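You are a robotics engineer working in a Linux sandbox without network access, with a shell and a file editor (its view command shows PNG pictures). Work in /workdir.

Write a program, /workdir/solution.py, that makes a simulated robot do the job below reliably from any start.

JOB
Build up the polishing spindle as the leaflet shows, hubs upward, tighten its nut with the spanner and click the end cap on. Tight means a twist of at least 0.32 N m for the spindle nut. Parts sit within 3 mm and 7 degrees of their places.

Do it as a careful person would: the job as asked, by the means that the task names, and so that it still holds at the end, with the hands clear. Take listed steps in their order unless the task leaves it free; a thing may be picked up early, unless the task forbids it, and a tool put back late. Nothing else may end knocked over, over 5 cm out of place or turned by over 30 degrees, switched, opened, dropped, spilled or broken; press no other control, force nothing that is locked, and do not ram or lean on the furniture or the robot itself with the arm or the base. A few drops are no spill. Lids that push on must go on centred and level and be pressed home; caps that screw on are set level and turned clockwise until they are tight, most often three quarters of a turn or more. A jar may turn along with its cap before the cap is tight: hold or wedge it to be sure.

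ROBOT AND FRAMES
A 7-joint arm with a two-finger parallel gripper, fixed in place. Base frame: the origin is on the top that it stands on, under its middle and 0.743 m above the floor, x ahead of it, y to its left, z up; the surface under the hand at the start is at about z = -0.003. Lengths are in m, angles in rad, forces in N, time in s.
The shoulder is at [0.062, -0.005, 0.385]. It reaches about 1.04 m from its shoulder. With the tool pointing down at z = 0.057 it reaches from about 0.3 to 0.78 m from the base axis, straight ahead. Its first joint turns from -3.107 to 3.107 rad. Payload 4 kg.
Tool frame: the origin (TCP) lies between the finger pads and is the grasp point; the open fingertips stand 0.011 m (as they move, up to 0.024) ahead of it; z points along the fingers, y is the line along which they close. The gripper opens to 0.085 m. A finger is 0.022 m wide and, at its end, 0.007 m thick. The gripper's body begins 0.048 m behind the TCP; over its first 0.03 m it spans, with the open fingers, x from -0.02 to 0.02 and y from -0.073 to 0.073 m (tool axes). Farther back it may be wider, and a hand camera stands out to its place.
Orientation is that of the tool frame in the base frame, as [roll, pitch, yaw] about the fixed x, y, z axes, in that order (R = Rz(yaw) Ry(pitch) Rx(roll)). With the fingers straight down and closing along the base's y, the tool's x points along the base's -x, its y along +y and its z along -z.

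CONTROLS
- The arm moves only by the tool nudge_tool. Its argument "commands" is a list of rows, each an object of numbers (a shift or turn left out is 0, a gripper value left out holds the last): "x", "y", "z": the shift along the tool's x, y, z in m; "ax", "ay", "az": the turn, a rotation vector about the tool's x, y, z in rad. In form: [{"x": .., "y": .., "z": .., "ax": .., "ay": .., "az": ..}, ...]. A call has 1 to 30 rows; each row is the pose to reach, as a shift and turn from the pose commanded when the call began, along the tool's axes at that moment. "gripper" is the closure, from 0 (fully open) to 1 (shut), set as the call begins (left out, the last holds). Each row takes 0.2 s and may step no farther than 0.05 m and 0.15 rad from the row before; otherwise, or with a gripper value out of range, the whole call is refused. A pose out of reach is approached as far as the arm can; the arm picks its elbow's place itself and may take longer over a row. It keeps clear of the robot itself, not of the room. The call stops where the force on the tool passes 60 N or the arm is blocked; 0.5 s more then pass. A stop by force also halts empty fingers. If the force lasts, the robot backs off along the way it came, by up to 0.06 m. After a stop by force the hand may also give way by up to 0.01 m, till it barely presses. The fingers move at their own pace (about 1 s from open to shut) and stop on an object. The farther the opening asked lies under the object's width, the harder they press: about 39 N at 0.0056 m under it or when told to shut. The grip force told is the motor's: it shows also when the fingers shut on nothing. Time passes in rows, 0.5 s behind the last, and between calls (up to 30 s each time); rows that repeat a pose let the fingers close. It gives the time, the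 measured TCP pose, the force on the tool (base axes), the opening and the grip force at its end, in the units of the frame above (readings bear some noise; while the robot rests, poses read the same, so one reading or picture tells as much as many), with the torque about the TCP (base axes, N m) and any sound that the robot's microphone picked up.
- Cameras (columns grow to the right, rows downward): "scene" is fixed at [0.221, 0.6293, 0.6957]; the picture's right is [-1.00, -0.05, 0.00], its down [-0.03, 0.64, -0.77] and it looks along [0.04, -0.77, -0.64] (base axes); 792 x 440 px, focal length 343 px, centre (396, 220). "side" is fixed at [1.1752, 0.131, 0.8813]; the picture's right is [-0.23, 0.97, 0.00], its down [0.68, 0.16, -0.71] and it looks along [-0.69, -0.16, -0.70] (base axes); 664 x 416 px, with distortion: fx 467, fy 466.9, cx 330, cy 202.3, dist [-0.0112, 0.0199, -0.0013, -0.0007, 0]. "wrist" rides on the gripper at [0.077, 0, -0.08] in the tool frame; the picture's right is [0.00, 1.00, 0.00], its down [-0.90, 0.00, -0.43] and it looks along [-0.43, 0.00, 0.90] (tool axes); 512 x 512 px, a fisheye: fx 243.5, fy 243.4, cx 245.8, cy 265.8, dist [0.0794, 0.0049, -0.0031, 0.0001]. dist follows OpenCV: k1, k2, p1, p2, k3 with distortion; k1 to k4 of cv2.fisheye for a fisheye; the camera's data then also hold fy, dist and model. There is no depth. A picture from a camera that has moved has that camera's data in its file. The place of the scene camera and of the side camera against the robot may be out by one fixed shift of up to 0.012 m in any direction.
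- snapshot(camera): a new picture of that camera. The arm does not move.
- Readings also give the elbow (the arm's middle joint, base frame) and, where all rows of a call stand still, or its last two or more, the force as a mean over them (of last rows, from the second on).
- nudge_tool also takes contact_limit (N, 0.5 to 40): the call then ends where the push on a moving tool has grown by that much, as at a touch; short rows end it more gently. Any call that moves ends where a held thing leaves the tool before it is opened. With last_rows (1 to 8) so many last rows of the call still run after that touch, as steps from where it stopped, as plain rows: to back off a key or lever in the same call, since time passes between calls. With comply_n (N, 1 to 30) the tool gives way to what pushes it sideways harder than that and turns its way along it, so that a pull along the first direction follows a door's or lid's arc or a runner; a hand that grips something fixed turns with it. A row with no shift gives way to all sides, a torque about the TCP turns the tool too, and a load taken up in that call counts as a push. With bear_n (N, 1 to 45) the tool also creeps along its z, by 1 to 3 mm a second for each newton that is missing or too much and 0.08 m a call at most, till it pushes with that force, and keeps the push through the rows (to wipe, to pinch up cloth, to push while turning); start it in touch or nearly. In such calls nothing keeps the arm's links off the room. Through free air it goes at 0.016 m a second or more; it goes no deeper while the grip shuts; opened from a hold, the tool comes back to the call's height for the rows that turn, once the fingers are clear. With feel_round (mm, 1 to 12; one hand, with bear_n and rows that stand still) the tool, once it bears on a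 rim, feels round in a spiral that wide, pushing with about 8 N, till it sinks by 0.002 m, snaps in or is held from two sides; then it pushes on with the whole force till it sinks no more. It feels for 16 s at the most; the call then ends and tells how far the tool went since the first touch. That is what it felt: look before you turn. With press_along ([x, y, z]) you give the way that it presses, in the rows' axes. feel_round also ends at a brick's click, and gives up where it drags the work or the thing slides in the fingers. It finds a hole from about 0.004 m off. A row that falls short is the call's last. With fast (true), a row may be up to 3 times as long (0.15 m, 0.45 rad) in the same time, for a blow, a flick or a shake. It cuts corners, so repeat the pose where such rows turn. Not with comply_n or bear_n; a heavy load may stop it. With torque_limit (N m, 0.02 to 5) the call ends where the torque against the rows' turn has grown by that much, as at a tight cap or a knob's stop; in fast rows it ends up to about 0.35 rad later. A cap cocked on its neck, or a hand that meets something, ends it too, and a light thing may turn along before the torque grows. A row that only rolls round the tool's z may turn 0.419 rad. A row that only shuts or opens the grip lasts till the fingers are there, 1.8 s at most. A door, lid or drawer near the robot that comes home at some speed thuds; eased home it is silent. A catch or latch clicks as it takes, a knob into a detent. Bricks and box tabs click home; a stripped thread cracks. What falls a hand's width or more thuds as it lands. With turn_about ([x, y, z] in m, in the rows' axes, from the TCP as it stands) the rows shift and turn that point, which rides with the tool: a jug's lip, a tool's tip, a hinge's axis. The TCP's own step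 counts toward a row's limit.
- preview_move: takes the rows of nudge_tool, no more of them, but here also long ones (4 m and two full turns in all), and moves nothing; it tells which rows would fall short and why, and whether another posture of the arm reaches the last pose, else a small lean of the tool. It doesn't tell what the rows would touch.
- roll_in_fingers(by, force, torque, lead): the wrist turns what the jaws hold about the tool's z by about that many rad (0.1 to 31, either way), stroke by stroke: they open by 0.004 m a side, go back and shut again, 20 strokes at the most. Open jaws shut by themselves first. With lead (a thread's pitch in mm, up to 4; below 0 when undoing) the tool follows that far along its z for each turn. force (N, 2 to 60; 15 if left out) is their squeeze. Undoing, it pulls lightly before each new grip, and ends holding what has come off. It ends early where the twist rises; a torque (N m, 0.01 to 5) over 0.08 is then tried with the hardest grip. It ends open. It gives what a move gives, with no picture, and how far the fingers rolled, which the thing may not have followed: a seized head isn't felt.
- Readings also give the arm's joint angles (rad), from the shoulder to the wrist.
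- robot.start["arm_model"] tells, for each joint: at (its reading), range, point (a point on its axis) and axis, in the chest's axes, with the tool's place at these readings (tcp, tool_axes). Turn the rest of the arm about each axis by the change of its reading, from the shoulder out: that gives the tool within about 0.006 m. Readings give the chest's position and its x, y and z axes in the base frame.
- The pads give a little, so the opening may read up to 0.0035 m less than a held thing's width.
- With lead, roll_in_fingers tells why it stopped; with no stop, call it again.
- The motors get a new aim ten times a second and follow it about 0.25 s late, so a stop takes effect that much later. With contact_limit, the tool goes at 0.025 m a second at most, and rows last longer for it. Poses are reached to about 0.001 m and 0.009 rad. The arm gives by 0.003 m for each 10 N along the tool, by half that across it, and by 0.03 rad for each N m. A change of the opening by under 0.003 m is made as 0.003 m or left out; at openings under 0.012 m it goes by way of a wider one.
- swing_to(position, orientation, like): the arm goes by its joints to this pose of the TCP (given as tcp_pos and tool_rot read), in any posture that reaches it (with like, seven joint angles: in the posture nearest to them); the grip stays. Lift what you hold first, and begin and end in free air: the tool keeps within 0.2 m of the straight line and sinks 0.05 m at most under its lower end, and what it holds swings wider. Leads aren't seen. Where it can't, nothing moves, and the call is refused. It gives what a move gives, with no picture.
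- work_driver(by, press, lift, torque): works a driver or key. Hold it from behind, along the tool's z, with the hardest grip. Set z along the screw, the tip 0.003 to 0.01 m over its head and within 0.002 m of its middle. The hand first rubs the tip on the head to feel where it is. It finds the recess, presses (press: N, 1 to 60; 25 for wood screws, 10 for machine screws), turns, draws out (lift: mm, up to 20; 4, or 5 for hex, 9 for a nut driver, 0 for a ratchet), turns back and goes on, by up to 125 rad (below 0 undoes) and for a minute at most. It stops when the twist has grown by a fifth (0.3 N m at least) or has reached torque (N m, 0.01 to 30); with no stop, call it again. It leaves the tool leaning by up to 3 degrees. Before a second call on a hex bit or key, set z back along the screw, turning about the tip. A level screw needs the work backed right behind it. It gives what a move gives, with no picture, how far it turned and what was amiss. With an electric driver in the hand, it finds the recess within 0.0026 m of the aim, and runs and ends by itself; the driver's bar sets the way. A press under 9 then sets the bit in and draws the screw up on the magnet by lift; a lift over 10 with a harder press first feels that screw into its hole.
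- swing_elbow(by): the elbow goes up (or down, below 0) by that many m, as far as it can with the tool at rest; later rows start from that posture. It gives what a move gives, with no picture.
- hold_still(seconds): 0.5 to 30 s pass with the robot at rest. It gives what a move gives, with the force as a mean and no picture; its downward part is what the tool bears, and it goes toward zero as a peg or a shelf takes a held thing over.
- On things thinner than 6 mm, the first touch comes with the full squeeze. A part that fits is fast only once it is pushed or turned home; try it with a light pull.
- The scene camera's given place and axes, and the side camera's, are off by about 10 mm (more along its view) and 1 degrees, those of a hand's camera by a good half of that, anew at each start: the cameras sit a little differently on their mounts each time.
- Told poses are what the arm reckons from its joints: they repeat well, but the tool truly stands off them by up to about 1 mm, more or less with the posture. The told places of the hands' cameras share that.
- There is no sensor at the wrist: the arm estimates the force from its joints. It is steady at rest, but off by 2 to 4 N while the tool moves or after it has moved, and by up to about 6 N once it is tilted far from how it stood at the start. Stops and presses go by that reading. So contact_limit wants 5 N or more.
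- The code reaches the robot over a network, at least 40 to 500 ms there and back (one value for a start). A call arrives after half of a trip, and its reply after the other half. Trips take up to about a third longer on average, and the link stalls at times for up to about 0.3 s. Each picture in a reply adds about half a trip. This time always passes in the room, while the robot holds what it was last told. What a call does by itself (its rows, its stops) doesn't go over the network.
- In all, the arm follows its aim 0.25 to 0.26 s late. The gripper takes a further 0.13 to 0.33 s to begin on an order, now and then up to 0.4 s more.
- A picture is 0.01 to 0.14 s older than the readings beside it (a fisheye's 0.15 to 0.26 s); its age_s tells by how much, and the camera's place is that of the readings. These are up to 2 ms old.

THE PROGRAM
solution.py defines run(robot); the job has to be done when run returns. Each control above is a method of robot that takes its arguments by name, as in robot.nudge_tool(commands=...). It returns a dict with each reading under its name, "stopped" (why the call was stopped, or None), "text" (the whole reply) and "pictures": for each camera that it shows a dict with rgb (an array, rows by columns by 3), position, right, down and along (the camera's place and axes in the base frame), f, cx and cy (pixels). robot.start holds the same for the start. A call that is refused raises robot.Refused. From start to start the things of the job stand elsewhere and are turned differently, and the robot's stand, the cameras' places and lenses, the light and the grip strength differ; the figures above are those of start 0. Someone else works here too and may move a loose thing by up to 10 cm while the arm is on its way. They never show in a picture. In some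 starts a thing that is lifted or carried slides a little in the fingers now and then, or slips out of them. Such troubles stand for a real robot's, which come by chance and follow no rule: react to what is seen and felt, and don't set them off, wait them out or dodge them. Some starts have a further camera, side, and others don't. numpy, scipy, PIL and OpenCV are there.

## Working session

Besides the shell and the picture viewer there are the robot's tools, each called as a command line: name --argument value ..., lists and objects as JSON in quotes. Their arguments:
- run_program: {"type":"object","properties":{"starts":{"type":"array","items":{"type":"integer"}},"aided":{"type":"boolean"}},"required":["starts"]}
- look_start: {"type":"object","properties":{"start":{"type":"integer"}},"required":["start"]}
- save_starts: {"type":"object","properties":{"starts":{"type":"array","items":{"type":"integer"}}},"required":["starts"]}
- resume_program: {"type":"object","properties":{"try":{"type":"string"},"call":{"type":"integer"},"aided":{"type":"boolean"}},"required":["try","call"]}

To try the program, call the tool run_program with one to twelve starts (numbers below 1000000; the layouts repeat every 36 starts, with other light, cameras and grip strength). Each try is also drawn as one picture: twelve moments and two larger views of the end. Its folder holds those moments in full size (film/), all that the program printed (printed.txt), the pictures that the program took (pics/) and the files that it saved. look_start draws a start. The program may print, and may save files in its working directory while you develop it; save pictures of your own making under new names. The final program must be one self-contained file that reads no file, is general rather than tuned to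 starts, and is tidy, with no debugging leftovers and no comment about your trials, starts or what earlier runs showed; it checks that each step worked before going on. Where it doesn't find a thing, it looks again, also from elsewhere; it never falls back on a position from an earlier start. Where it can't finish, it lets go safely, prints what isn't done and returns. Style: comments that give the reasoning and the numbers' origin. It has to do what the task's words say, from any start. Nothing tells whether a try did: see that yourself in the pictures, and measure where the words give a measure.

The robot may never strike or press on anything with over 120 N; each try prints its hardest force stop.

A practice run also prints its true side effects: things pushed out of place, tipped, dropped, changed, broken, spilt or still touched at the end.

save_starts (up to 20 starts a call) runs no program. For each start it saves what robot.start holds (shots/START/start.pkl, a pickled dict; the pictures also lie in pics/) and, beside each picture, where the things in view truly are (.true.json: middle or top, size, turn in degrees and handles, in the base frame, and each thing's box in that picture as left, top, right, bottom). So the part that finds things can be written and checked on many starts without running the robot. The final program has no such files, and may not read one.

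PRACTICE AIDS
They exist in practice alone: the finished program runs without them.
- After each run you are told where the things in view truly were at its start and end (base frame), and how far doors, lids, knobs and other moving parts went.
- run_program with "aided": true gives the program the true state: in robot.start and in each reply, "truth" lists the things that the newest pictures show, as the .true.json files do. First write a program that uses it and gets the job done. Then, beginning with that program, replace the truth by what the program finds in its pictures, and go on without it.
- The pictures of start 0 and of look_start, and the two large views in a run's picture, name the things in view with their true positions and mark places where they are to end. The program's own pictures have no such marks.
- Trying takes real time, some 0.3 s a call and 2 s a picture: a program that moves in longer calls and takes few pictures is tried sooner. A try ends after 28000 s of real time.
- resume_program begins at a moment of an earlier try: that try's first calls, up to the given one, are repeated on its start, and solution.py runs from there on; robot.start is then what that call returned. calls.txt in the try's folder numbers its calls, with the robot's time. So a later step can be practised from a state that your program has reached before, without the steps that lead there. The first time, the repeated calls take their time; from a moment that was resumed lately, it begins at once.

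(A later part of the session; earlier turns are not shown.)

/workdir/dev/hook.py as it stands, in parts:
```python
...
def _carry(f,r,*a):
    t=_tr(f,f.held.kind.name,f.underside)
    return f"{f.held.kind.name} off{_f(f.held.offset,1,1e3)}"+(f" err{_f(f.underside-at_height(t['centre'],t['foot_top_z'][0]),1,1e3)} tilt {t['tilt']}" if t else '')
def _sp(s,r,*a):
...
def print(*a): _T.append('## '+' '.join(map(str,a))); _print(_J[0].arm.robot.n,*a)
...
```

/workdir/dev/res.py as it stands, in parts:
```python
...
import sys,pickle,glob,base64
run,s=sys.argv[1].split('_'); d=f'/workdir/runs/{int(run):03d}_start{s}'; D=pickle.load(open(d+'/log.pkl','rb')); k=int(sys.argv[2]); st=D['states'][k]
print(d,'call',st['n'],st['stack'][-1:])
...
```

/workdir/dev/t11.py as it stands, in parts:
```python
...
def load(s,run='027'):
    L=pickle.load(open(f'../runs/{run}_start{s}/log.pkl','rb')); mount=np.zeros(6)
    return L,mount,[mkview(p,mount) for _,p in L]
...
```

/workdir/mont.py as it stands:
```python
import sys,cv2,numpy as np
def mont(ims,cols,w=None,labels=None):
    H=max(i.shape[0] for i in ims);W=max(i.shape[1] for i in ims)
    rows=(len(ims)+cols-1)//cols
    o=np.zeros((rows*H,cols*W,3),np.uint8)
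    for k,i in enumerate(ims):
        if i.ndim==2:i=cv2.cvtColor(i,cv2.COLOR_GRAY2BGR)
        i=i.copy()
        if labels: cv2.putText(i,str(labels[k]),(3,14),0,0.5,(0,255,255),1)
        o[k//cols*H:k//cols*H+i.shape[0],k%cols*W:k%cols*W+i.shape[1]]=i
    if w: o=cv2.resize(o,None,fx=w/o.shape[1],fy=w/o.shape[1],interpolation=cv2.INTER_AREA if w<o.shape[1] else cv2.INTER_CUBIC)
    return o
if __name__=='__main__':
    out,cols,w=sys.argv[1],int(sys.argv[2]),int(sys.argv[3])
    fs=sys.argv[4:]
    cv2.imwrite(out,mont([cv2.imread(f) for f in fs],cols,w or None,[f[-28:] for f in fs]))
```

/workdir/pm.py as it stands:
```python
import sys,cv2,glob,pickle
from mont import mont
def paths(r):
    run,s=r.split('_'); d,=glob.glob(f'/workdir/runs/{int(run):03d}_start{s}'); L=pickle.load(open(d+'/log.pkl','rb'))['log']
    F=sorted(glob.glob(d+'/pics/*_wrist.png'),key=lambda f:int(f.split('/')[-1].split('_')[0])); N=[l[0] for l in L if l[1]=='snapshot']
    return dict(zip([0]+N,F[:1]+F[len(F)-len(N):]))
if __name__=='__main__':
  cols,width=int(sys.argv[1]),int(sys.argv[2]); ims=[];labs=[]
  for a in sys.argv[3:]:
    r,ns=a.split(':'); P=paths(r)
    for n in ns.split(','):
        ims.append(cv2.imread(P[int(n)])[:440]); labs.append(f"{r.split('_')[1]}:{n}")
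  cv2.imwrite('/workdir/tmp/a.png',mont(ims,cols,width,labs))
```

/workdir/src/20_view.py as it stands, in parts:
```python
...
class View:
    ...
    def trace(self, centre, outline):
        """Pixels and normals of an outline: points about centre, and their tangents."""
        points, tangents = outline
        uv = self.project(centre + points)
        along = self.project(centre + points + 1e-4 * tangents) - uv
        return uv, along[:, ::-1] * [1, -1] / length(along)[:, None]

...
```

run_program --starts '[0,2,4,5,6,7,8,9,10,11,14,17]' --aided true

```text
start 0: the program ran to its end; ended at 1029 s after 465 calls; force stops 0; side effects: none; picture: runs/030_start0/film.png
truly, at the start (base frame, m): shaft collar middle [0.659, -0.07, 0.003], turned 132.0 degrees; flange middle [0.595, -0.012, 0.001], turned 62.0 degrees; felt wheel middle [0.647, 0.081, 0.011], turned -141.0 degrees; flange middle [0.357, 0.146, 0.001], turned 112.0 degrees; spacer middle [0.79, -0.134, 0.006], turned -130.0 degrees; flange middle [0.545, 0.182, 0.001], turned 144.0 degrees; brush wheel middle [0.536, -0.124, 0.011], turned 42.0 degrees; flange middle [0.194, 0.146, 0.001], turned 159.0 degrees; spacer middle [0.32, 0.236, 0.006], turned 6.0 degrees; flange middle [0.389, -0.089, 0.001], turned 172.0 degrees; mop wheel middle [0.228, -0.003, 0.011], turned -122.0 degrees; flange middle [0.523, 0.099, 0.001], turned -124.0 degrees; thrust washer middle [0.318, 0.051, 0.001], turned 163.0 degrees; spindle nut middle [0.345, 0.385, 0.001], turned 162.0 degrees; end cap middle [0.4, 0.197, 0.006], turned 102.0 degrees
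truly, at the end (base frame, m): shaft collar middle [0.434, 0.042, 0.033], turned 173.0 degrees; flange middle [0.434, 0.042, 0.043], turned 83.0 degrees; felt wheel middle [0.434, 0.042, 0.062], turned -121.0 degrees; flange middle [0.434, 0.042, 0.171], turned 94.0 degrees; spacer middle [0.434, 0.042, 0.094], turned -70.0 degrees; flange middle [0.434, 0.042, 0.08], turned 147.0 degrees; brush wheel middle [0.434, 0.042, 0.125], turned 41.0 degrees; flange middle [0.434, 0.042, 0.208], turned 118.0 degrees; spacer middle [0.434, 0.042, 0.157], turned -44.0 degrees; flange middle [0.434, 0.042, 0.144], turned 160.0 degrees; mop wheel middle [0.434, 0.042, 0.189], turned -93.0 degrees; flange middle [0.434, 0.042, 0.107], turned -135.0 degrees; thrust washer middle [0.434, 0.042, 0.216], turned 142.0 degrees; spindle nut middle [0.434, 0.042, 0.225], turned 70.0 degrees; end cap middle [0.434, 0.042, 0.245], turned 112.0 degrees
230 Trying to put on the flange (step 11): the arm refuses a swing: it found no way there; nothing moved.
232 Trying to put on the flange (step 11): the arm refuses a swing: it found no way there; nothing moved.
243 Trying to put on the flange (step 11): it slipped out of the fingers.
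374 Trying to tighten the nut and put the spanner back: the spanner is not where it was seen.
459 The spindle is built up.

start 2: the program ran to its end; ended at 989 s after 430 calls; force stops 0; side effects: none; picture: runs/030_start2/film.png
truly, at the start (base frame, m): shaft collar middle [0.764, -0.058, 0.004], turned -32.0 degrees; flange middle [0.578, -0.039, 0.003], turned 40.0 degrees; felt wheel middle [0.842, -0.139, 0.012], turned 134.0 degrees; flange middle [0.362, -0.075, 0.003], turned -23.0 degrees; spacer middle [0.597, 0.128, 0.007], turned 99.0 degrees; flange middle [0.454, -0.138, 0.003], turned 130.0 degrees; brush wheel middle [0.676, -0.228, 0.012], turned -33.0 degrees; flange middle [0.389, 0.199, 0.003], turned -136.0 degrees; spacer middle [0.589, 0.058, 0.007], turned -167.0 degrees; flange middle [0.649, 0.023, 0.003], turned -125.0 degrees; mop wheel middle [0.29, 0.085, 0.012], turned -81.0 degrees; flange middle [0.535, -0.151, 0.003], turned 48.0 degrees; thrust washer middle [0.476, 0.17, 0.002], turned -18.0 degrees; spindle nut middle [0.389, 0.287, 0.003], turned -45.0 degrees; end cap middle [0.56, 0.095, 0.008], turned 34.0 degrees
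truly, at the end (base frame, m): shaft collar middle [0.466, -0.008, 0.034], turned -153.0 degrees; flange middle [0.466, -0.008, 0.209], turned 38.0 degrees; felt wheel middle [0.466, -0.008, 0.063], turned 104.0 degrees; flange middle [0.466, -0.008, 0.172], turned -34.0 degrees; spacer middle [0.466, -0.007, 0.095], turned 79.0 degrees; flange middle [0.466, -0.007, 0.108], turned -160.0 degrees; brush wheel middle [0.466, -0.008, 0.127], turned 36.0 degrees; flange middle [0.466, -0.008, 0.145], turned -176.0 degrees; spacer middle [0.466, -0.008, 0.159], turned -167.0 degrees; flange middle [0.466, -0.008, 0.045], turned -175.0 degrees; mop wheel middle [0.466, -0.007, 0.191], turned -131.0 degrees; flange middle [0.466, -0.007, 0.082], turned 58.0 degrees; thrust washer middle [0.466, -0.007, 0.218], turned -27.0 degrees; spindle nut middle [0.466, -0.008, 0.227], turned -51.0 degrees; end cap middle [0.466, -0.008, 0.246], turned -5.0 degrees
109 Trying to put on the flange (step 5): the flange is not where it was seen.
430 The spindle is built up.

start 4: the program ran to its end; ended at 1028 s after 465 calls; force stops 0; side effects: none; picture: runs/030_start4/film.png
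truly, at the start (base frame, m): shaft collar middle [0.855, 0.201, -0.001], turned 88.0 degrees; flange middle [0.524, 0.279, -0.003], turned -131.0 degrees; felt wheel middle [0.646, 0.246, 0.007], turned 173.0 degrees; flange middle [0.447, 0.05, -0.003], turned 99.0 degrees; spacer middle [0.775, 0.221, 0.002], turned -96.0 degrees; flange middle [0.56, 0.126, -0.003], turned -128.0 degrees; brush wheel middle [0.688, 0.075, 0.007], turned 158.0 degrees; flange middle [0.299, 0.289, -0.003], turned 156.0 degrees; spacer middle [0.546, 0.348, 0.002], turned 50.0 degrees; flange middle [0.392, 0.268, -0.003], turned -77.0 degrees; mop wheel middle [0.297, 0.171, 0.007], turned -10.0 degrees; flange middle [0.398, 0.187, -0.003], turned -103.0 degrees; thrust washer middle [0.231, 0.334, -0.003], turned 103.0 degrees; spindle nut middle [0.404, 0.335, -0.003], turned -114.0 degrees; end cap middle [0.317, -0.025, 0.002], turned -169.0 degrees
truly, at the end (base frame, m): shaft collar middle [0.48, 0.169, 0.029], turned 116.0 degrees; flange middle [0.48, 0.169, 0.039], turned -131.0 degrees; felt wheel middle [0.48, 0.169, 0.058], turned 153.0 degrees; flange middle [0.479, 0.169, 0.103], turned 110.0 degrees; spacer middle [0.48, 0.169, 0.089], turned -122.0 degrees; flange middle [0.479, 0.169, 0.204], turned -129.0 degrees; brush wheel middle [0.479, 0.169, 0.121], turned -152.0 degrees; flange middle [0.48, 0.169, 0.167], turned 145.0 degrees; spacer middle [0.48, 0.169, 0.153], turned 20.0 degrees; flange middle [0.479, 0.169, 0.076], turned -97.0 degrees; mop wheel middle [0.48, 0.169, 0.185], turned -20.0 degrees; flange middle [0.48, 0.169, 0.14], turned -122.0 degrees; thrust washer middle [0.479, 0.169, 0.212], turned 43.0 degrees; spindle nut middle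 [0.479, 0.169, 0.221], turned -110.0 degrees; end cap middle [0.479, 0.169, 0.241], turned -149.0 degrees
133 Trying to put on the spacer (step 6): the spacer is not where it was seen.
465 The spindle is built up.

start 5: the program ran to its end; ended at 1044 s after 474 calls; force stops 0; side effects: none; picture: runs/030_start5/film.png
truly, at the start (base frame, m): shaft collar middle [0.716, -0.036, -0.002], turned 124.0 degrees; flange middle [0.663, 0.057, -0.003], turned -62.0 degrees; felt wheel middle [0.713, -0.225, 0.006], turned -60.0 degrees; flange middle [0.489, 0.255, -0.003], turned -122.0 degrees; spacer middle [0.564, -0.061, 0.001], turned -69.0 degrees; flange middle [0.824, -0.013, -0.003], turned -11.0 degrees; brush wheel middle [0.472, -0.149, 0.006], turned -80.0 degrees; flange middle [0.353, 0.216, -0.003], turned 53.0 degrees; spacer middle [0.346, -0.083, 0.001], turned 144.0 degrees; flange middle [0.537, 0.07, -0.003], turned -33.0 degrees; mop wheel middle [0.306, 0.08, 0.006], turned 166.0 degrees; flange middle [0.284, 0.392, -0.003], turned -21.0 degrees; thrust washer middle [0.554, 0.192, -0.004], turned -157.0 degrees; spindle nut middle [0.207, 0.147, -0.003], turned 133.0 degrees; end cap middle [0.42, -0.052, 0.002], turned -106.0 degrees
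truly, at the end (base frame, m): shaft collar middle [0.461, 0.029, 0.028], turned 154.0 degrees; flange middle [0.461, 0.029, 0.076], turned -42.0 degrees; felt wheel middle [0.462, 0.029, 0.057], turned 0.0 degrees; flange middle [0.461, 0.029, 0.103], turned -122.0 degrees; spacer middle [0.461, 0.029, 0.089], turned -33.0 degrees; flange middle [0.462, 0.029, 0.039], turned 28.0 degrees; brush wheel middle [0.461, 0.029, 0.121], turned -79.0 degrees; flange middle [0.462, 0.029, 0.203], turned 53.0 degrees; spacer middle [0.462, 0.029, 0.153], turned 164.0 degrees; flange middle [0.462, 0.029, 0.14], turned -24.0 degrees; mop wheel middle [0.462, 0.029, 0.185], turned 146.0 degrees; flange middle [0.461, 0.029, 0.166], turned -83.0 degrees; thrust washer middle [0.462, 0.029, 0.212], turned 162.0 degrees; spindle nut middle [0.462, 0.029, 0.221], turned 153.0 degrees; end cap middle [0.42, -0.052, 0.002], turned -106.0 degrees; leaflet middle [0.406, -0.417, 0.125], turned 145.0 degrees
377 Trying to tighten the nut and put the spanner back: the spanner is not where it was seen.
393 Trying to tighten the nut and put the spanner back: the spanner is not where it was seen.
409 Trying to tighten the nut and put the spanner back: the spanner is not where it was seen.
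425 Trying to tighten the nut and put the spanner back: the spanner is not where it was seen.
446 Trying to tighten the nut and put the spanner back: the spanner has shifted in the fingers.
468 Trying to tighten the nut and put the spanner back: the spanner is not where it was seen.
474 Not done: tighten the nut and put the spanner back; set the cap on the tip; click the cap home.

start 6: the program ran to its end; ended at 1231 s after 559 calls; force stops 0; side effects: none; picture: runs/030_start6/film.png
truly, at the start (base frame, m): shaft collar middle [0.699, -0.236, 0.003], turned 4.0 degrees; flange middle [0.678, 0.069, 0.001], turned 148.0 degrees; felt wheel middle [0.891, -0.281, 0.011], turned -41.0 degrees; flange middle [0.633, -0.015, 0.001], turned 74.0 degrees; spacer middle [0.669, -0.147, 0.006], turned 43.0 degrees; flange middle [0.714, -0.072, 0.001], turned 3.0 degrees; brush wheel middle [0.545, -0.188, 0.011], turned 30.0 degrees; flange middle [0.455, 0.25, 0.001], turned 113.0 degrees; spacer middle [0.235, 0.137, 0.006], turned -98.0 degrees; flange middle [0.392, 0.094, 0.001], turned -79.0 degrees; mop wheel middle [0.301, 0.008, 0.011], turned -63.0 degrees; flange middle [0.314, 0.171, 0.001], turned -129.0 degrees; thrust washer middle [0.478, 0.163, 0.001], turned 86.0 degrees; spindle nut middle [0.343, 0.232, 0.002], turned 116.0 degrees; end cap middle [0.558, 0.14, 0.006], turned 46.0 degrees
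truly, at the end (base frame, m): shaft collar middle [0.499, -0.011, 0.033], turned -4.0 degrees; flange middle [0.499, -0.011, 0.08], turned 107.0 degrees; felt wheel middle [0.5, -0.011, 0.062], turned -90.0 degrees; flange middle [0.5, -0.011, 0.107], turned 54.0 degrees; spacer middle [0.499, -0.011, 0.094], turned 26.0 degrees; flange middle [0.499, -0.012, 0.043], turned -34.0 degrees; brush wheel middle [0.499, -0.012, 0.126], turned 44.0 degrees; flange middle [0.499, -0.011, 0.144], turned 93.0 degrees; spacer middle [0.499, -0.011, 0.158], turned -162.0 degrees; flange middle [0.499, -0.011, 0.171], turned -93.0 degrees; mop wheel middle [0.499, -0.011, 0.189], turned -45.0 degrees; flange middle [0.499, -0.011, 0.208], turned -128.0 degrees; thrust washer middle [0.499, -0.011, 0.216], turned 63.0 degrees; spindle nut middle [0.499, -0.011, 0.226], turned 120.0 degrees; end cap middle [0.499, -0.011, 0.245], turned 3.0 degrees; leaflet middle [0.407, -0.359, 0.129], turned 149.0 degrees
402 Trying to tighten the nut and put the spanner back: the spanner met no resistance.
427 Trying to tighten the nut and put the spanner back: it slipped out of the fingers.
469 Trying to tighten the nut and put the spanner back: the spanner has shifted in the fingers.
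559 The spindle is built up.

start 7: the program ran to its end; ended at 973 s after 439 calls; force stops 0; side effects: none; picture: runs/030_start7/film.png
truly, at the start (base frame, m): shaft collar middle [0.525, -0.059, -0.001], turned -7.0 degrees; flange middle [0.337, -0.217, -0.002], turned -63.0 degrees; felt wheel middle [0.762, -0.466, 0.007], turned -171.0 degrees; flange middle [0.427, 0.061, -0.002], turned 131.0 degrees; spacer middle [0.578, -0.278, 0.002], turned -26.0 degrees; flange middle [0.841, -0.377, -0.002], turned 179.0 degrees; brush wheel middle [0.514, -0.367, 0.007], turned 32.0 degrees; flange middle [0.376, 0.152, -0.002], turned 96.0 degrees; spacer middle [0.228, -0.018, 0.002], turned -145.0 degrees; flange middle [0.639, -0.155, -0.002], turned -41.0 degrees; mop wheel middle [0.283, -0.126, 0.007], turned 46.0 degrees; flange middle [0.377, -0.056, -0.002], turned -132.0 degrees; thrust washer middle [0.332, 0.08, -0.003], turned -10.0 degrees; spindle nut middle [0.333, 0.018, -0.002], turned 33.0 degrees; end cap middle [0.376, -0.271, 0.003], turned -36.0 degrees
truly, at the end (base frame, m): shaft collar middle [0.454, -0.175, 0.029], turned 162.0 degrees; flange middle [0.454, -0.175, 0.141], turned -55.0 degrees; felt wheel middle [0.454, -0.175, 0.058], turned 159.0 degrees; flange middle [0.454, -0.175, 0.104], turned 122.0 degrees; spacer middle [0.454, -0.175, 0.09], turned -46.0 degrees; flange middle [0.454, -0.175, 0.04], turned 139.0 degrees; brush wheel middle [0.454, -0.175, 0.122], turned 31.0 degrees; flange middle [0.454, -0.175, 0.167], turned 53.0 degrees; spacer middle [0.454, -0.175, 0.154], turned 165.0 degrees; flange middle [0.454, -0.175, 0.077], turned -68.0 degrees; mop wheel middle [0.454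, -0.175, 0.186], turned 46.0 degrees; flange middle [0.454, -0.175, 0.204], turned -141.0 degrees; thrust washer middle [0.454, -0.175, 0.213], turned -50.0 degrees; spindle nut middle [0.454, -0.175, 0.222], turned -51.0 degrees; end cap middle [0.454, -0.175, 0.241], turned 13.0 degrees
401 Trying to set the cap on the tip: the fingers did not get hold of the end cap.
437 The spindle is built up.

start 8: the program ran to its end; ended at 1240 s after 567 calls; force stops 0; side effects: none; picture: runs/030_start8/film.png
truly, at the start (base frame, m): shaft collar middle [0.639, -0.148, -0.001], turned -27.0 degrees; flange middle [0.546, -0.332, -0.003], turned 7.0 degrees; felt wheel middle [0.687, -0.397, 0.007], turned -27.0 degrees; flange middle [0.345, 0.403, -0.003], turned -164.0 degrees; spacer middle [0.556, -0.148, 0.002], turned 95.0 degrees; flange middle [0.749, -0.153, -0.003], turned 54.0 degrees; brush wheel middle [0.494, -0.225, 0.007], turned 152.0 degrees; flange middle [0.589, 0.005, -0.003], turned -67.0 degrees; spacer middle [0.38, 0.221, 0.002], turned 17.0 degrees; flange middle [0.767, -0.275, -0.003], turned 34.0 degrees; mop wheel middle [0.288, 0.138, 0.007], turned -50.0 degrees; flange middle [0.315, 0.03, -0.003], turned -35.0 degrees; thrust washer middle [0.534, 0.155, -0.003], turned 37.0 degrees; spindle nut middle [0.258, -0.092, -0.002], turned -179.0 degrees; end cap middle [0.355, -0.127, 0.002], turned -40.0 degrees
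truly, at the end (base frame, m): shaft collar middle [0.449, -0.032, 0.029], turned 172.0 degrees; flange middle [0.448, -0.032, 0.103], turned -3.0 degrees; felt wheel middle [0.449, -0.032, 0.058], turned -52.0 degrees; flange middle [0.449, -0.032, 0.167], turned 122.0 degrees; spacer middle [0.449, -0.032, 0.09], turned 84.0 degrees; flange middle [0.449, -0.032, 0.076], turned 32.0 degrees; brush wheel middle [0.448, -0.032, 0.122], turned 151.0 degrees; flange middle [0.449, -0.032, 0.14], turned -87.0 degrees; spacer middle [0.449, -0.032, 0.154], turned -3.0 degrees; flange middle [0.449, -0.032, 0.039], turned 14.0 degrees; mop wheel middle [0.449, -0.032, 0.185], turned -50.0 degrees; flange middle [0.449, -0.032, 0.204], turned -55.0 degrees; thrust washer middle [0.448, -0.032, 0.212], turned -2.0 degrees; spindle nut middle [0.449, -0.032, 0.222], turned -107.0 degrees; end cap middle [0.355, -0.127, 0.002], turned -40.0 degrees; leaflet middle [0.327, -0.361, 0.125], turned 125.0 degrees
57 Trying to put on the shaft collar (step 2): it slipped out of the fingers.
116 Trying to put on the felt wheel (step 4): it slipped out of the fingers.
171 Trying to put on the spacer (step 6): it slipped out of the fingers.
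419 Trying to tighten the nut and put the spanner back: the spanner has shifted in the fingers.
447 Trying to tighten the nut and put the spanner back: the spanner has shifted in the fingers.
473 Trying to tighten the nut and put the spanner back: the spanner has shifted in the fingers.
501 Trying to tighten the nut and put the spanner back: the spanner has shifted in the fingers.
527 Trying to tighten the nut and put the spanner back: the spanner has shifted in the fingers.
553 Trying to tighten the nut and put the spanner back: the spanner has shifted in the fingers.
564 Not done: tighten the nut and put the spanner back; set the cap on the tip; click the cap home.

start 9: the program ran to its end; ended at 574 s after 300 calls; force stops 0; side effects: none; picture: runs/030_start9/film.png
truly, at the start (base frame, m): shaft collar middle [0.698, 0.283, -0.001], turned 89.0 degrees; flange middle [0.323, 0.431, -0.002], turned 107.0 degrees; felt wheel middle [0.925, 0.43, 0.007], turned 143.0 degrees; flange middle [0.658, 0.199, -0.002], turned -48.0 degrees; spacer middle [0.704, 0.442, 0.002], turned -10.0 degrees; flange middle [0.832, 0.297, -0.002], turned 104.0 degrees; brush wheel middle [0.48, 0.194, 0.007], turned 112.0 degrees; flange middle [0.403, 0.474, -0.002], turned -108.0 degrees; spacer middle [0.579, 0.433, 0.002], turned -147.0 degrees; flange middle [0.631, 0.309, -0.002], turned 173.0 degrees; mop wheel middle [0.319, 0.314, 0.007], turned 87.0 degrees; flange middle [0.421, 0.381, -0.002], turned 62.0 degrees; thrust washer middle [0.425, 0.078, -0.003], turned 55.0 degrees; spindle nut middle [0.242, 0.452, -0.002], turned -85.0 degrees; end cap middle [0.209, 0.227, 0.003], turned 143.0 degrees
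truly, at the end (base frame, m): shaft collar middle [0.527, 0.327, 0.029], turned 47.0 degrees; flange middle [0.323, 0.431, -0.002], turned 107.0 degrees; felt wheel middle [0.527, 0.327, 0.058], turned -146.0 degrees; flange middle [0.658, 0.199, -0.002], turned -48.0 degrees; spacer middle [0.528, 0.327, 0.09], turned 19.0 degrees; flange middle [0.527, 0.327, 0.04], turned 74.0 degrees; brush wheel middle [0.47, 0.226, 0.012], turned 120.0 degrees; flange middle [0.527, 0.326, 0.104], turned -117.0 degrees; spacer middle [0.579, 0.433, 0.002], turned -147.0 degrees; flange middle [0.527, 0.326, 0.077], turned -179.0 degrees; mop wheel middle [0.319, 0.314, 0.007], turned 87.0 degrees; flange middle [0.421, 0.381, -0.002], turned 62.0 degrees; thrust washer middle [0.425, 0.078, -0.003], turned 55.0 degrees; spindle nut middle [0.242, 0.452, -0.002], turned -85.0 degrees; end cap middle [0.209, 0.227, 0.003], turned 143.0 degrees; leaflet middle [0.709, -0.045, 0.126], turned -174.0 degrees
181 Trying to put on the brush wheel (step 8): it slipped out of the fingers.
199 Trying to put on the brush wheel (step 8): the fingers did not get hold of the brush wheel.
216 Trying to put on the brush wheel (step 8): the fingers did not get hold of the brush wheel.
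234 Trying to put on the brush wheel (step 8): the fingers did not get hold of the brush wheel.
251 Trying to put on the brush wheel (step 8): the fingers did not get hold of the brush wheel.
266 Trying to put on the brush wheel (step 8): the fingers did not get hold of the brush wheel.
284 Trying to put on the brush wheel (step 8): the fingers did not get hold of the brush wheel.
295 Trying to put on the brush wheel (step 8): the fingers did not get hold of the brush wheel.
299 Not done: put on the brush wheel (step 8); put on the flange (step 9); put on the spacer (step 10); put on the flange (step 11); put on the mop wheel (step 12); put on the flange (step 13); put on the thrust washer (step 14); run the nut down; tighten the nut and put the spanner back; set the cap on the tip; click the cap home.

start 10: the program ran to its end; ended at 993 s after 426 calls; force stops 0; side effects: none; picture: runs/030_start10/film.png
truly, at the start (base frame, m): shaft collar middle [0.378, -0.667, -0.003], turned -39.0 degrees; flange middle [0.502, -0.571, -0.005], turned 63.0 degrees; felt wheel middle [0.232, -0.581, 0.005], turned -155.0 degrees; flange middle [0.426, -0.19, -0.005], turned -121.0 degrees; spacer middle [0.502, -0.428, 0.0], turned -91.0 degrees; flange middle [0.479, -0.769, -0.005], turned 72.0 degrees; brush wheel middle [0.386, -0.475, 0.005], turned 116.0 degrees; flange middle [0.198, -0.347, -0.005], turned 77.0 degrees; spacer middle [0.569, 0.014, 0.0], turned 142.0 degrees; flange middle [0.268, -0.704, -0.005], turned -172.0 degrees; mop wheel middle [0.268, -0.109, 0.005], turned -169.0 degrees; flange middle [0.495, -0.297, -0.005], turned -160.0 degrees; thrust washer middle [0.473, -0.117, -0.005], turned 36.0 degrees; spindle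 nut middle [0.395, -0.043, -0.004], turned -68.0 degrees; end cap middle [0.412, -0.086, 0.0], turned 102.0 degrees
truly, at the end (base frame, m): shaft collar middle [0.345, -0.323, 0.027], turned -131.0 degrees; flange middle [0.345, -0.323, 0.101], turned 28.0 degrees; felt wheel middle [0.345, -0.322, 0.056], turned -155.0 degrees; flange middle [0.345, -0.323, 0.165], turned -150.0 degrees; spacer middle [0.345, -0.323, 0.088], turned -119.0 degrees; flange middle [0.345, -0.323, 0.037], turned 34.0 degrees; brush wheel middle [0.345, -0.322, 0.12], turned 105.0 degrees; flange middle [0.345, -0.322, 0.202], turned 48.0 degrees; spacer middle [0.345, -0.322, 0.152], turned 92.0 degrees; flange middle [0.345, -0.322, 0.074], turned 171.0 degrees; mop wheel middle [0.345, -0.322, 0.183], turned -148.0 degrees; flange middle [0.345, -0.323, 0.138], turned 171.0 degrees; thrust washer middle [0.345, -0.322, 0.21], turned -25.0 degrees; spindle nut middle [0.345, -0.322, 0.22], turned -150.0 degrees; end cap middle [0.345, -0.322, 0.239], turned 98.0 degrees
424 The spindle is built up.

start 11: the program ran to its end; ended at 1261 s after 550 calls; force stops 0; side effects: none; picture: runs/030_start11/film.png
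truly, at the start (base frame, m): shaft collar middle [0.618, 0.48, 0.002], turned 44.0 degrees; flange middle [0.605, 0.344, 0.001], turned 18.0 degrees; felt wheel middle [0.785, 0.386, 0.01], turned 73.0 degrees; flange middle [0.337, 0.368, 0.001], turned -132.0 degrees; spacer middle [0.528, 0.434, 0.005], turned 111.0 degrees; flange middle [0.417, 0.406, 0.001], turned 113.0 degrees; brush wheel middle [0.653, 0.203, 0.01], turned 86.0 degrees; flange middle [0.385, 0.156, 0.001], turned -4.0 degrees; spacer middle [0.141, 0.188, 0.005], turned -97.0 degrees; flange middle [0.824, 0.239, 0.001], turned -115.0 degrees; mop wheel middle [0.265, 0.207, 0.01], turned -172.0 degrees; flange middle [0.431, 0.494, 0.001], turned -164.0 degrees; thrust washer middle [0.472, 0.173, 0.0], turned 153.0 degrees; spindle nut middle [0.226, 0.367, 0.001], turned 170.0 degrees; end cap middle [0.359, 0.466, 0.006], turned -28.0 degrees
truly, at the end (base frame, m): shaft collar middle [0.473, 0.323, 0.032], turned 78.0 degrees; flange middle [0.473, 0.323, 0.08], turned 24.0 degrees; felt wheel middle [0.473, 0.323, 0.061], turned 43.0 degrees; flange middle [0.473, 0.323, 0.17], turned -126.0 degrees; spacer middle [0.474, 0.323, 0.093], turned 91.0 degrees; flange middle [0.473, 0.323, 0.143], turned 118.0 degrees; brush wheel middle [0.473, 0.323, 0.125], turned 105.0 degrees; flange middle [0.473, 0.323, 0.207], turned -14.0 degrees; spacer middle [0.473, 0.323, 0.157], turned -163.0 degrees; flange middle [0.474, 0.323, 0.043], turned -116.0 degrees; mop wheel middle [0.473, 0.323, 0.189], turned 131.0 degrees; flange middle [0.474, 0.323, 0.106], turned 156.0 degrees; thrust washer middle [0.473, 0.323, 0.216], turned 172.0 degrees; spindle nut middle [0.473, 0.323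, 0.225], turned -159.0 degrees; end cap middle [0.359, 0.466, 0.006], turned -28.0 degrees; leaflet middle [0.729, -0.003, 0.129], turned 180.0 degrees
94 Trying to put on the shaft collar (step 2): the shaft collar is not where it was seen.
411 Trying to tighten the nut and put the spanner back: the arm refuses a swing: it found no way there; nothing moved.
424 Trying to tighten the nut and put the spanner back: there is no clear way for the arm.
435 Trying to tighten the nut and put the spanner back: there is no clear way for the arm.
460 Trying to tighten the nut and put the spanner back: the arm refuses a swing: it found no way there; nothing moved.
472 Trying to tighten the nut and put the spanner back: there is no clear way for the arm.
536 Trying to tighten the nut and put the spanner back: there is no clear way for the arm.
540 Not done: tighten the nut and put the spanner back; set the cap on the tip; click the cap home.

start 14: the program ran to its end; ended at 1084 s after 476 calls; force stops 0; side effects: none; picture: runs/030_start14/film.png
truly, at the start (base frame, m): shaft collar middle [0.727, 0.451, -0.002], turned -146.0 degrees; flange middle [0.693, 0.335, -0.004], turned 36.0 degrees; felt wheel middle [0.943, 0.372, 0.006], turned -129.0 degrees; flange middle [0.434, 0.234, -0.004], turned 177.0 degrees; spacer middle [0.6, 0.468, 0.001], turned 74.0 degrees; flange middle [0.571, 0.16, -0.004], turned 106.0 degrees; brush wheel middle [0.746, 0.222, 0.006], turned -81.0 degrees; flange middle [0.25, 0.297, -0.004], turned 25.0 degrees; spacer middle [0.467, 0.171, 0.001], turned -173.0 degrees; flange middle [0.467, 0.108, -0.004], turned -109.0 degrees; mop wheel middle [0.348, 0.124, 0.006], turned 154.0 degrees; flange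 middle [0.615, 0.406, -0.004], turned 90.0 degrees; thrust washer middle [0.356, 0.403, -0.004], turned -78.0 degrees; spindle nut middle [0.595, 0.235, -0.003], turned 43.0 degrees; end cap middle [0.459, 0.337, 0.001], turned 35.0 degrees
truly, at the end (base frame, m): shaft collar middle [0.538, 0.305, 0.028], turned 135.0 degrees; flange middle [0.539, 0.305, 0.038], turned 16.0 degrees; felt wheel middle [0.539, 0.305, 0.057], turned 178.0 degrees; flange middle [0.538, 0.305, 0.139], turned 157.0 degrees; spacer middle [0.538, 0.305, 0.089], turned 45.0 degrees; flange middle [0.538, 0.306, 0.102], turned 144.0 degrees; brush wheel middle [0.538, 0.305, 0.121], turned -37.0 degrees; flange middle [0.538, 0.306, 0.166], turned -26.0 degrees; spacer middle [0.538, 0.305, 0.153], turned 177.0 degrees; flange middle [0.538, 0.306, 0.203], turned -79.0 degrees; mop wheel middle [0.538, 0.305, 0.184], turned 113.0 degrees; flange middle [0.539, 0.305, 0.075], turned 66.0 degrees; thrust washer middle [0.538, 0.305, 0.211], turned -85.0 degrees; spindle nut middle [0.538, 0.305, 0.221], turned 0.0 degrees; end cap middle [0.538, 0.305, 0.24], turned -5.0 degrees
473 The spindle is built up.

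start 17: the program ran to its end; ended at 1012 s after 486 calls; force stops 0; side effects: none; picture: runs/030_start17/film.png
truly, at the start (base frame, m): shaft collar middle [0.921, 0.04, 0.005], turned -166.0 degrees; flange middle [0.662, 0.066, 0.004], turned -151.0 degrees; felt wheel middle [0.895, -0.176, 0.013], turned -144.0 degrees; flange middle [0.384, -0.208, 0.004], turned 70.0 degrees; spacer middle [0.782, 0.0, 0.008], turned 120.0 degrees; flange middle [0.76, 0.077, 0.004], turned 16.0 degrees; brush wheel middle [0.647, -0.198, 0.013], turned -4.0 degrees; flange middle [0.515, 0.075, 0.004], turned -75.0 degrees; spacer middle [0.665, -0.022, 0.008], turned 91.0 degrees; flange middle [0.679, -0.084, 0.004], turned 81.0 degrees; mop wheel middle [0.336, 0.023, 0.013], turned 45.0 degrees; flange middle [0.526, -0.241, 0.004], turned -101.0 degrees; thrust washer middle [0.281, -0.181, 0.003], turned 64.0 degrees; spindle nut middle [0.459, -0.049, 0.004], turned -6.0 degrees; end cap middle [0.502, -0.169, 0.009], turned -65.0 degrees
truly, at the end (base frame, m): shaft collar middle [0.534, -0.081, 0.035], turned -135.0 degrees; flange middle [0.534, -0.081, 0.109], turned 170.0 degrees; felt wheel middle [0.534, -0.081, 0.064], turned -96.0 degrees; flange middle [0.534, -0.081, 0.21], turned 71.0 degrees; spacer middle [0.534, -0.081, 0.096], turned 79.0 degrees; flange middle [0.534, -0.08, 0.046], turned 25.0 degrees; brush wheel middle [0.534, -0.081, 0.128], turned -14.0 degrees; flange middle [0.533, -0.081, 0.173], turned -97.0 degrees; spacer middle [0.533, -0.081, 0.16], turned 61.0 degrees; flange middle [0.534, -0.081, 0.083], turned 47.0 degrees; mop wheel middle [0.533, -0.081, 0.192], turned -5.0 degrees; flange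 middle [0.534, -0.081, 0.146], turned -81.0 degrees; thrust washer middle [0.534, -0.081, 0.219], turned 53.0 degrees; spindle nut middle [0.534, -0.081, 0.228], turned 80.0 degrees; end cap middle [0.534, -0.081, 0.247], turned -45.0 degrees
477 The spindle is built up.
```

```bash
cd /workdir; cat > tr.py <<'E'
# tr.py run_start from to [name]
import sys,pickle,re
run,s=sys.argv[1].split('_'); d=f'/workdir/runs/{int(run):03d}_start{s}'; a,b=int(sys.argv[2]),int(sys.argv[3]); name=sys.argv[4] if len(sys.argv)>4 else None
L={l[0]:l for l in pickle.load(open(d+'/log.pkl','rb'))['log']}; n=0; tw=[]
for line in open(d+'/trace.txt'):
    if line[0].isdigit(): n=int(line.split()[0])
    if a<=n<=b:
        line=line.rstrip().replace('np.float64','').replace('stopped in row','stop').replace(': the force on the tool chan','')
        if line.startswith('# twist'): tw.append(re.findall(r'-?[\d.]+',line)[0]); continue
        if 'stroke [' in line and tw: continue
        if tw: print('twists',*tw); tw=[]
        if 'PIC' in line and name: line+=' '+str([[t[k] for k in('centre','foot_top_z','tilt','yaw')] for t in L[n][3].get('truth',[]) if name in t['name']])
        print(re.sub(r'(\w+/)+(\w+/\w+)',r'\2',line)[:230])
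E
python tr.py 30_8 52 62 collar; python tr.py 30_8 113 120 felt;  python tr.py 30_8 168 175 spacer; python tr.py 30_9 177 199 brush; python tr.py 30_0 226 243
```

```text
52 150 take/pick [635.3 -158.3 27.3] F[2 -4 -1] o49.3
53 153 take/pick [635.6 -158.2 14.0] F[2 -3 -1] o49.3 stop 9g
54 153 take/pick [635.5 -158.1 16.1] F[2 -3 -1] o49.3
55 155 pick/jaws [635.5 -158.0 16.2] F[2 -3 -1] o37.5
56 156 take/pick [626.6 -180.1 63.2] F[3 -2 -3] o37.5
# pick shaft collar at[638 -149 -7] off[-12.8 0.0 21.8] lean 0.92
57 158 swing/swing [705.7 -196.3 99.1] F[4 -2 1] o28.3 the held thing left the tool; the commanded p
## Trying to put on the shaft collar (step 2): it slipped out of the fingers.
58 160 look/jaws [703.2 -196.2 95.3] F[3 -2 -1] o85.1
59 163 travel/swing [667.9 -242.2 197.4] F[0 -1 -0] o85.1
61 PIC look/picture [[[0.689, -0.185, -0.001], [-0.007, 0.005], 0, -48.0]]
62 167 pick/jaws [668.0 -242.2 197.4] F[0 -0 -0] o49.3
113 266 take/pick [683.5 -386.2 30.5] F[-0 3 2] o50.4
114 267 pick/jaws [683.6 -385.7 31.1] F[-2 4 2] o40.0
115 268 take/pick [679.2 -361.2 76.0] F[-0 3 1] o40.0
# pick felt wheel at[686 -397 -7] off[-26.1 -0.0 30.3] lean 1.0
116 270 travel/swing [679.1 -330.2 100.0] F[-1 6 1] o29.7 the held thing left the tool; the commanded p
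## Trying to put on the felt wheel (step 4): it slipped out of the fingers.
117 272 look/jaws [680.2 -333.8 105.1] F[0 2 3] o85.1
118 276 swing/swing [875.6 -304.9 179.7] F[1 1 -2] o85.1
119 280 swing/swing [631.3 -366.9 197.0] F[0 -2 -0] o85.1
168 370 take/pick [557.1 -136.0 15.7] F[0 3 4] o34.7 stop 8g
169 371 take/pick [557.9 -137.2 16.8] F[0 3 3] o34.7
170 372 pick/jaws [557.9 -137.1 16.8] F[0 3 4] o24.1
171 373 take/pick [562.5 -113.3 64.7] F[-0 1 3] o14.0 stop 3: the held thing left the too
## Trying to put on the spacer (step 6): it slipped out of the fingers.
172 375 look/jaws [562.4 -113.2 64.7] F[-0 1 3] o85.1
173 379 swing/swing [755.8 -145.3 171.5] F[1 2 -1] o85.1
174 383 swing/swing [506.4 -133.8 197.6] F[0 -0 -0] o85.1
177 382 take/pick [471.2 198.8 31.1] F[-3 -1 -1] o51.2 stop 8g
178 382 take/pick [470.4 198.2 32.7] F[-2 -2 1] o50.8
179 384 pick/jaws [470.3 198.6 32.8] F[-1 -1 0] o38.5
180 386 take/pick [449.2 210.6 80.0] F[-0 -0 -0] o38.5
# pick brush wheel at[479 194 -7] off[-24.9 -0.0 32.2] lean 0.92
181 388 travel/swing [469.1 239.5 162.0] F[-3 -2 0] o30.5 the held thing left the tool; the commanded p
## Trying to put on the brush wheel (step 8): it slipped out of the fingers.
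182 389 look/jaws [468.7 238.5 159.7] F[-2 -0 1] o85.3
183 391 travel/swing [469.5 239.0 310.1] F[-2 -0 -2] o85.3
184 395 swing/swing [505.5 416.4 296.9] F[1 1 2] o85.3
185 399 swing/swing [408.4 231.4 199.5] F[-3 1 1] o85.3
187 PIC look/picture [[[0.471, 0.226, 0.013], [-0.009, 0.034], 6, 120.0]]
188 403 pick/jaws [408.3 231.6 199.2] F[-3 1 1] o50.5
189 409 travel/swing [439.0 236.0 159.9] F[-1 -1 -1] o50.5
190 410 travel/swing [439.1 236.1 79.7] F[-2 0 0] o50.5
192 PIC pick/picture [[[0.471, 0.226, 0.013], [-0.009, 0.034], 6, 120.0]]
193 413 take/pick [456.2 229.8 46.1] F[-1 -1 1] o50.5
194 414 take/pick [462.9 226.9 43.2] F[-2 -1 0] o50.5
195 416 take/pick [462.7 227.4 38.9] F[-1 0 1] o50.5 stop 5g
196 416 pick/jaws [462.8 227.3 39.0] F[-2 1 0] o50.5
197 417 take/pick [440.7 236.1 80.0] F[-1 -2 0] o50.5
199 PIC pick/picture [[[0.471, 0.226, 0.013], [-0.009, 0.034], 6, 120.0]]
## Trying to put on the brush wheel (step 8): the fingers did not get hold of the brush wheel.
226 443 let_go/jaws [439.5 33.0 172.6] F[-2 -1 0] o36.0
227 445 back_off/shift [463.0 -9.3 209.0] F[-1 -1 -1] o36.0
# persist ('put on the spacer (step 10)', True, 227)
228 446 pick/jaws [463.2 -9.1 209.1] F[-1 -1 -1] o62.9
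229 448 travel/swing [519.7 -17.7 447.3] F[-2 -0 -1] o62.9
230 451 swing/swing [570.5 187.4 484.7] F[-2 -1 -3] o62.9
## Trying to put on the flange (step 11): the arm refuses a swing: it found no way there; nothing moved.
231 452 pick/jaws [570.4 187.0 485.0] F[-3 -1 -3] o62.9
232 454 swing/swing [599.5 321.8 533.5] F[-4 -1 -3] o62.9
## Trying to put on the flange (step 11): the arm refuses a swing: it found no way there; nothing moved.
233 455 pick/jaws [599.5 321.4 533.6] F[-4 -1 -3] o62.9
234 460 swing/swing [657.4 489.3 338.4] F[-4 -2 -4] o62.9
235 466 swing/swing [326.6 164.1 62.7] F[1 -1 -1] o62.9
237 PIC pick/picture
238 468 take/pick [342.4 154.0 31.2] F[0 -2 -1] o62.9
239 469 take/pick [348.4 150.5 29.1] F[-0 -0 -1] o62.9
240 472 take/pick [348.7 150.6 15.8] F[-0 -1 -1] o62.9 stop 9g
241 472 take/pick [348.8 151.6 17.9] F[0 -2 -2] o62.9
242 474 pick/jaws [348.7 151.6 17.9] F[0 -2 -2] o49.6
243 476 take/pick [326.6 164.1 63.2] F[1 0 -2] o41.8 stop 3: the held thing left the too
## Trying to put on the flange (step 11): it slipped out of the fingers.
```

```bash
cd /workdir; python - <<'E'
import pickle
for s,ns in ((0,range(228,236)),(11,[408,409,410,411,458,459,460])):
    D=pickle.load(open(f'runs/030_start{s}/log.pkl','rb')); L={l[0]:l for l in D['log']}
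    for n in ns: print(s,n,L[n][1],L[n][3].get('joint angles'))
print(D['start']['arm_model']['range'])
E
python tr.py 30_11 398 424 spanner; python tr.py 30_6 362 470 spanner | grep -v swing | grep -v '\[\]$'; python pm.py 4 2000 30_0:374 30_5:377,446 30_8:419 30_6:469 30_2:109 30_4:133 30_11:94
```

```text
0 228 nudge_tool [-0.367, 0.981, 0.065, 1.377, 2.606, -1.611, -0.403]
0 229 swing_to [-0.347, 0.672, 0.115, 1.045, 2.494, -1.96, -0.738]
0 230 swing_to [-0.129, 0.74, 0.091, 1.194, 1.972, -1.824, -0.691]
0 231 nudge_tool [-0.129, 0.74, 0.091, 1.194, 1.972, -1.824, -0.691]
0 232 swing_to [0.049, 0.798, 0.049, 1.323, 1.529, -1.691, -0.649]
0 233 nudge_tool [0.049, 0.798, 0.049, 1.323, 1.529, -1.691, -0.649]
0 234 swing_to [0.719, 1.012, -0.005, 1.78, -0.096, -1.309, -0.487]
0 235 swing_to [1.435, 1.223, 0.003, 2.239, -1.735, -0.911, -0.38]
11 408 nudge_tool [1.141, -0.445, -0.002, 2.178, -0.148, 1.267, 0.801]
11 409 swing_to [1.323, 0.192, -0.054, 2.147, -0.023, 0.956, 0.4]
11 410 swing_to [1.464, 0.51, -0.01, 2.129, 0.012, 0.808, 0.23]
11 411 swing_to [1.518, 0.668, -0.017, 2.124, 0.051, 0.728, 0.122]
11 458 swing_to [1.162, 0.675, -0.019, 1.831, -0.04, 0.792, 0.436]
11 459 swing_to [1.381, 0.742, 0.002, 1.981, -0.003, 0.721, 0.244]
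11 460 swing_to [1.496, 0.771, 0.016, 2.058, 0.012, 0.682, 0.147]
[[-3.05433, 3.05433], [-2.19911, 2.19911], [-3.05433, 3.05433], [0.03491, 2.53073], [-3.05433, 3.05433], [-2.04204, 2.04204], [-3.05433, 3.05433]]
398 947 look/jaws [473.1 321.3 308.0] F[1 -1 -0] o84.9
399 949 travel/swing [450.2 378.3 305.4] F[1 1 -1] o84.9
401 PIC look/picture []
402 956 travel/swing [416.5 304.7 305.2] F[1 0 -0] o84.9
404 PIC look/picture []
# look_at_nut ((21.6), -159.0)
405 962 travel/swing [90.9 176.6 411.0] F[1 0 -0] o84.9
407 PIC look/picture [[[0.073, 0.234, 0.011], [0.005, 0.017], 2, -81.0]]
# find_spanner Spanner(middle=array([0.0691, 0.2347, 0.0016]), way=(1.6929693744344996), side=1, score=(0.3836490611528634))
408 966 take/jaws [91.1 176.8 411.0] F[1 0 -0] o36.3
409 968 swing/swing [101.9 254.9 273.7] F[0 -1 -0] o36.3
410 970 swing/swing [85.9 262.7 181.6] F[1 0 -1] o36.3
411 971 swing/swing [76.5 254.1 132.4] F[-0 1 -1] o36.3
## Trying to tighten the nut and put the spanner back: the arm refuses a swing: it found no way there; nothing moved.
412 972 look/jaws [77.0 254.6 132.3] F[-0 1 -1] o84.9
413 976 travel/swing [346.6 326.8 310.1] F[0 -1 -1] o84.9
414 978 travel/swing [481.2 263.7 305.2] F[-0 0 -1] o84.9
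416 PIC look/picture []
417 983 travel/swing [532.9 326.8 304.9] F[0 1 -0] o84.9
419 PIC look/picture []
# look_at_nut ((21.6), -159.0)
420 985 travel/swing [532.9 326.6 310.2] F[0 -1 -1] o84.9
421 990 travel/swing [119.4 266.0 200.8] F[-0 -0 -0] o84.9
423 PIC look/picture [[[0.073, 0.234, 0.011], [0.005, 0.017], 2, -81.0]]
# find_spanner Spanner(middle=array([0.0704, 0.2333, 0.0106]), way=(1.7016960206944713), side=1, score=(0.28504333881819927))
424 993 take/jaws [119.7 266.1 200.7] F[-0 -0 -1] o35.7
## Trying to tighten the nut and put the spanner back: there is no clear way for the arm.
362 858 tighten/stroke [583.4 39.2 244.6] F[-1 -1 -2] o18.4
twists -0.24 -0.11 -0.09 -0.28 -0.11 -0.0 -0.15 -0.38 -0.13 -0.02 -0.09 0.06 0.12 0.06 -0.05 -0.16 0.09 -0.22 -0.24 -0.31 -0.32 -0.23 -0.09 -0.16 -0.15 -0.15 -0.19 -0.26 -0.02 0.08 0.02 -0.02
398 909 tighten/put_back [248.6 291.2 46.2] F[-1 -1 -3] o18.4
399 910 tighten/put_back [248.6 291.1 46.6] F[-1 -1 -3] o18.4
400 912 tighten/put_back [249.1 290.8 28.6] F[-0 -2 -1] o18.4
401 913 put_back/jaws [249.1 290.9 28.5] F[-0 -1 -1] o35.6
402 915 put_back/shift [249.0 290.7 78.6] F[-1 0 -2] o35.6
## Trying to tighten the nut and put the spanner back: the spanner met no resistance.
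403 916 look/jaws [248.9 290.9 78.1] F[-1 -0 -2] o85.2
# look_at_nut ((22.2), 142.0)
414 PIC look/picture [[[0.256, 0.295, 0.011], [0.005, 0.018], 2, -136.0]]
# find_spanner Spanner(middle=array([0.2531, 0.2957, 0.0108]), way=(0.7592182246175333), side=1, score=(0.4718747817040825))
415 943 take/jaws [194.5 306.1 200.2] F[-1 -1 -1] o36.4
419 PIC take/picture [[[0.256, 0.295, 0.011], [0.005, 0.018], 2, -136.0]]
420 955 tighten/take [249.0 290.9 52.5] F[-1 -1 -0] o36.4
421 957 tighten/take [248.7 290.6 27.5] F[-1 0 -0] o36.4
422 959 take/jaws [248.7 290.5 27.5] F[-1 0 -0] o18.4
424 PIC look_at_ring/picture [[[0.256, 0.295, 0.011], [0.005, 0.018], 2, -136.0]]
425 961 tighten/take [248.4 291.0 46.8] F[-0 -2 -4] o18.4
426 962 tighten/take [248.7 291.1 46.8] F[-0 -2 -4] o18.4
427 964 tighten/take [249.4 291.0 115.7] F[-2 0 -2] o0.0 stop 6: the held thing left the too
## Trying to tighten the nut and put the spanner back: it slipped out of the fingers.
428 966 look/jaws [249.7 291.3 115.9] F[-2 0 -2] o85.2
431 PIC look/picture [[[0.26, 0.253, 0.01], [-0.003, 0.024], 4, -159.0]]
# look_at_nut ((21.9), 142.0)
444 PIC look/picture [[[0.26, 0.253, 0.01], [-0.003, 0.024], 4, -159.0]]
458 PIC look/picture [[[0.26, 0.253, 0.01], [-0.003, 0.024], 4, -159.0]]
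# find_spanner Spanner(middle=array([0.2562, 0.2627, 0.0018]), way=(0.2792526803190927), side=1, score=(0.35021951560607667))
459 1047 take/jaws [336.0 -8.3 179.0] F[0 -0 0] o36.0
464 PIC take/picture [[[0.26, 0.253, 0.01], [-0.003, 0.024], 4, -159.0]]
465 1062 tighten/take [257.0 253.5 48.2] F[-1 -0 -1] o36.0
466 1064 tighten/take [256.3 253.0 24.9] F[-1 -1 4] o36.0
467 1066 take/jaws [256.8 253.4 22.7] F[-1 0 -2] o18.0
469 PIC look_at_ring/picture [[[0.26, 0.253, 0.011], [-0.003, 0.024], 4, -159.0]]
## Trying to tighten the nut and put the spanner back: the spanner has shifted in the fingers.
```

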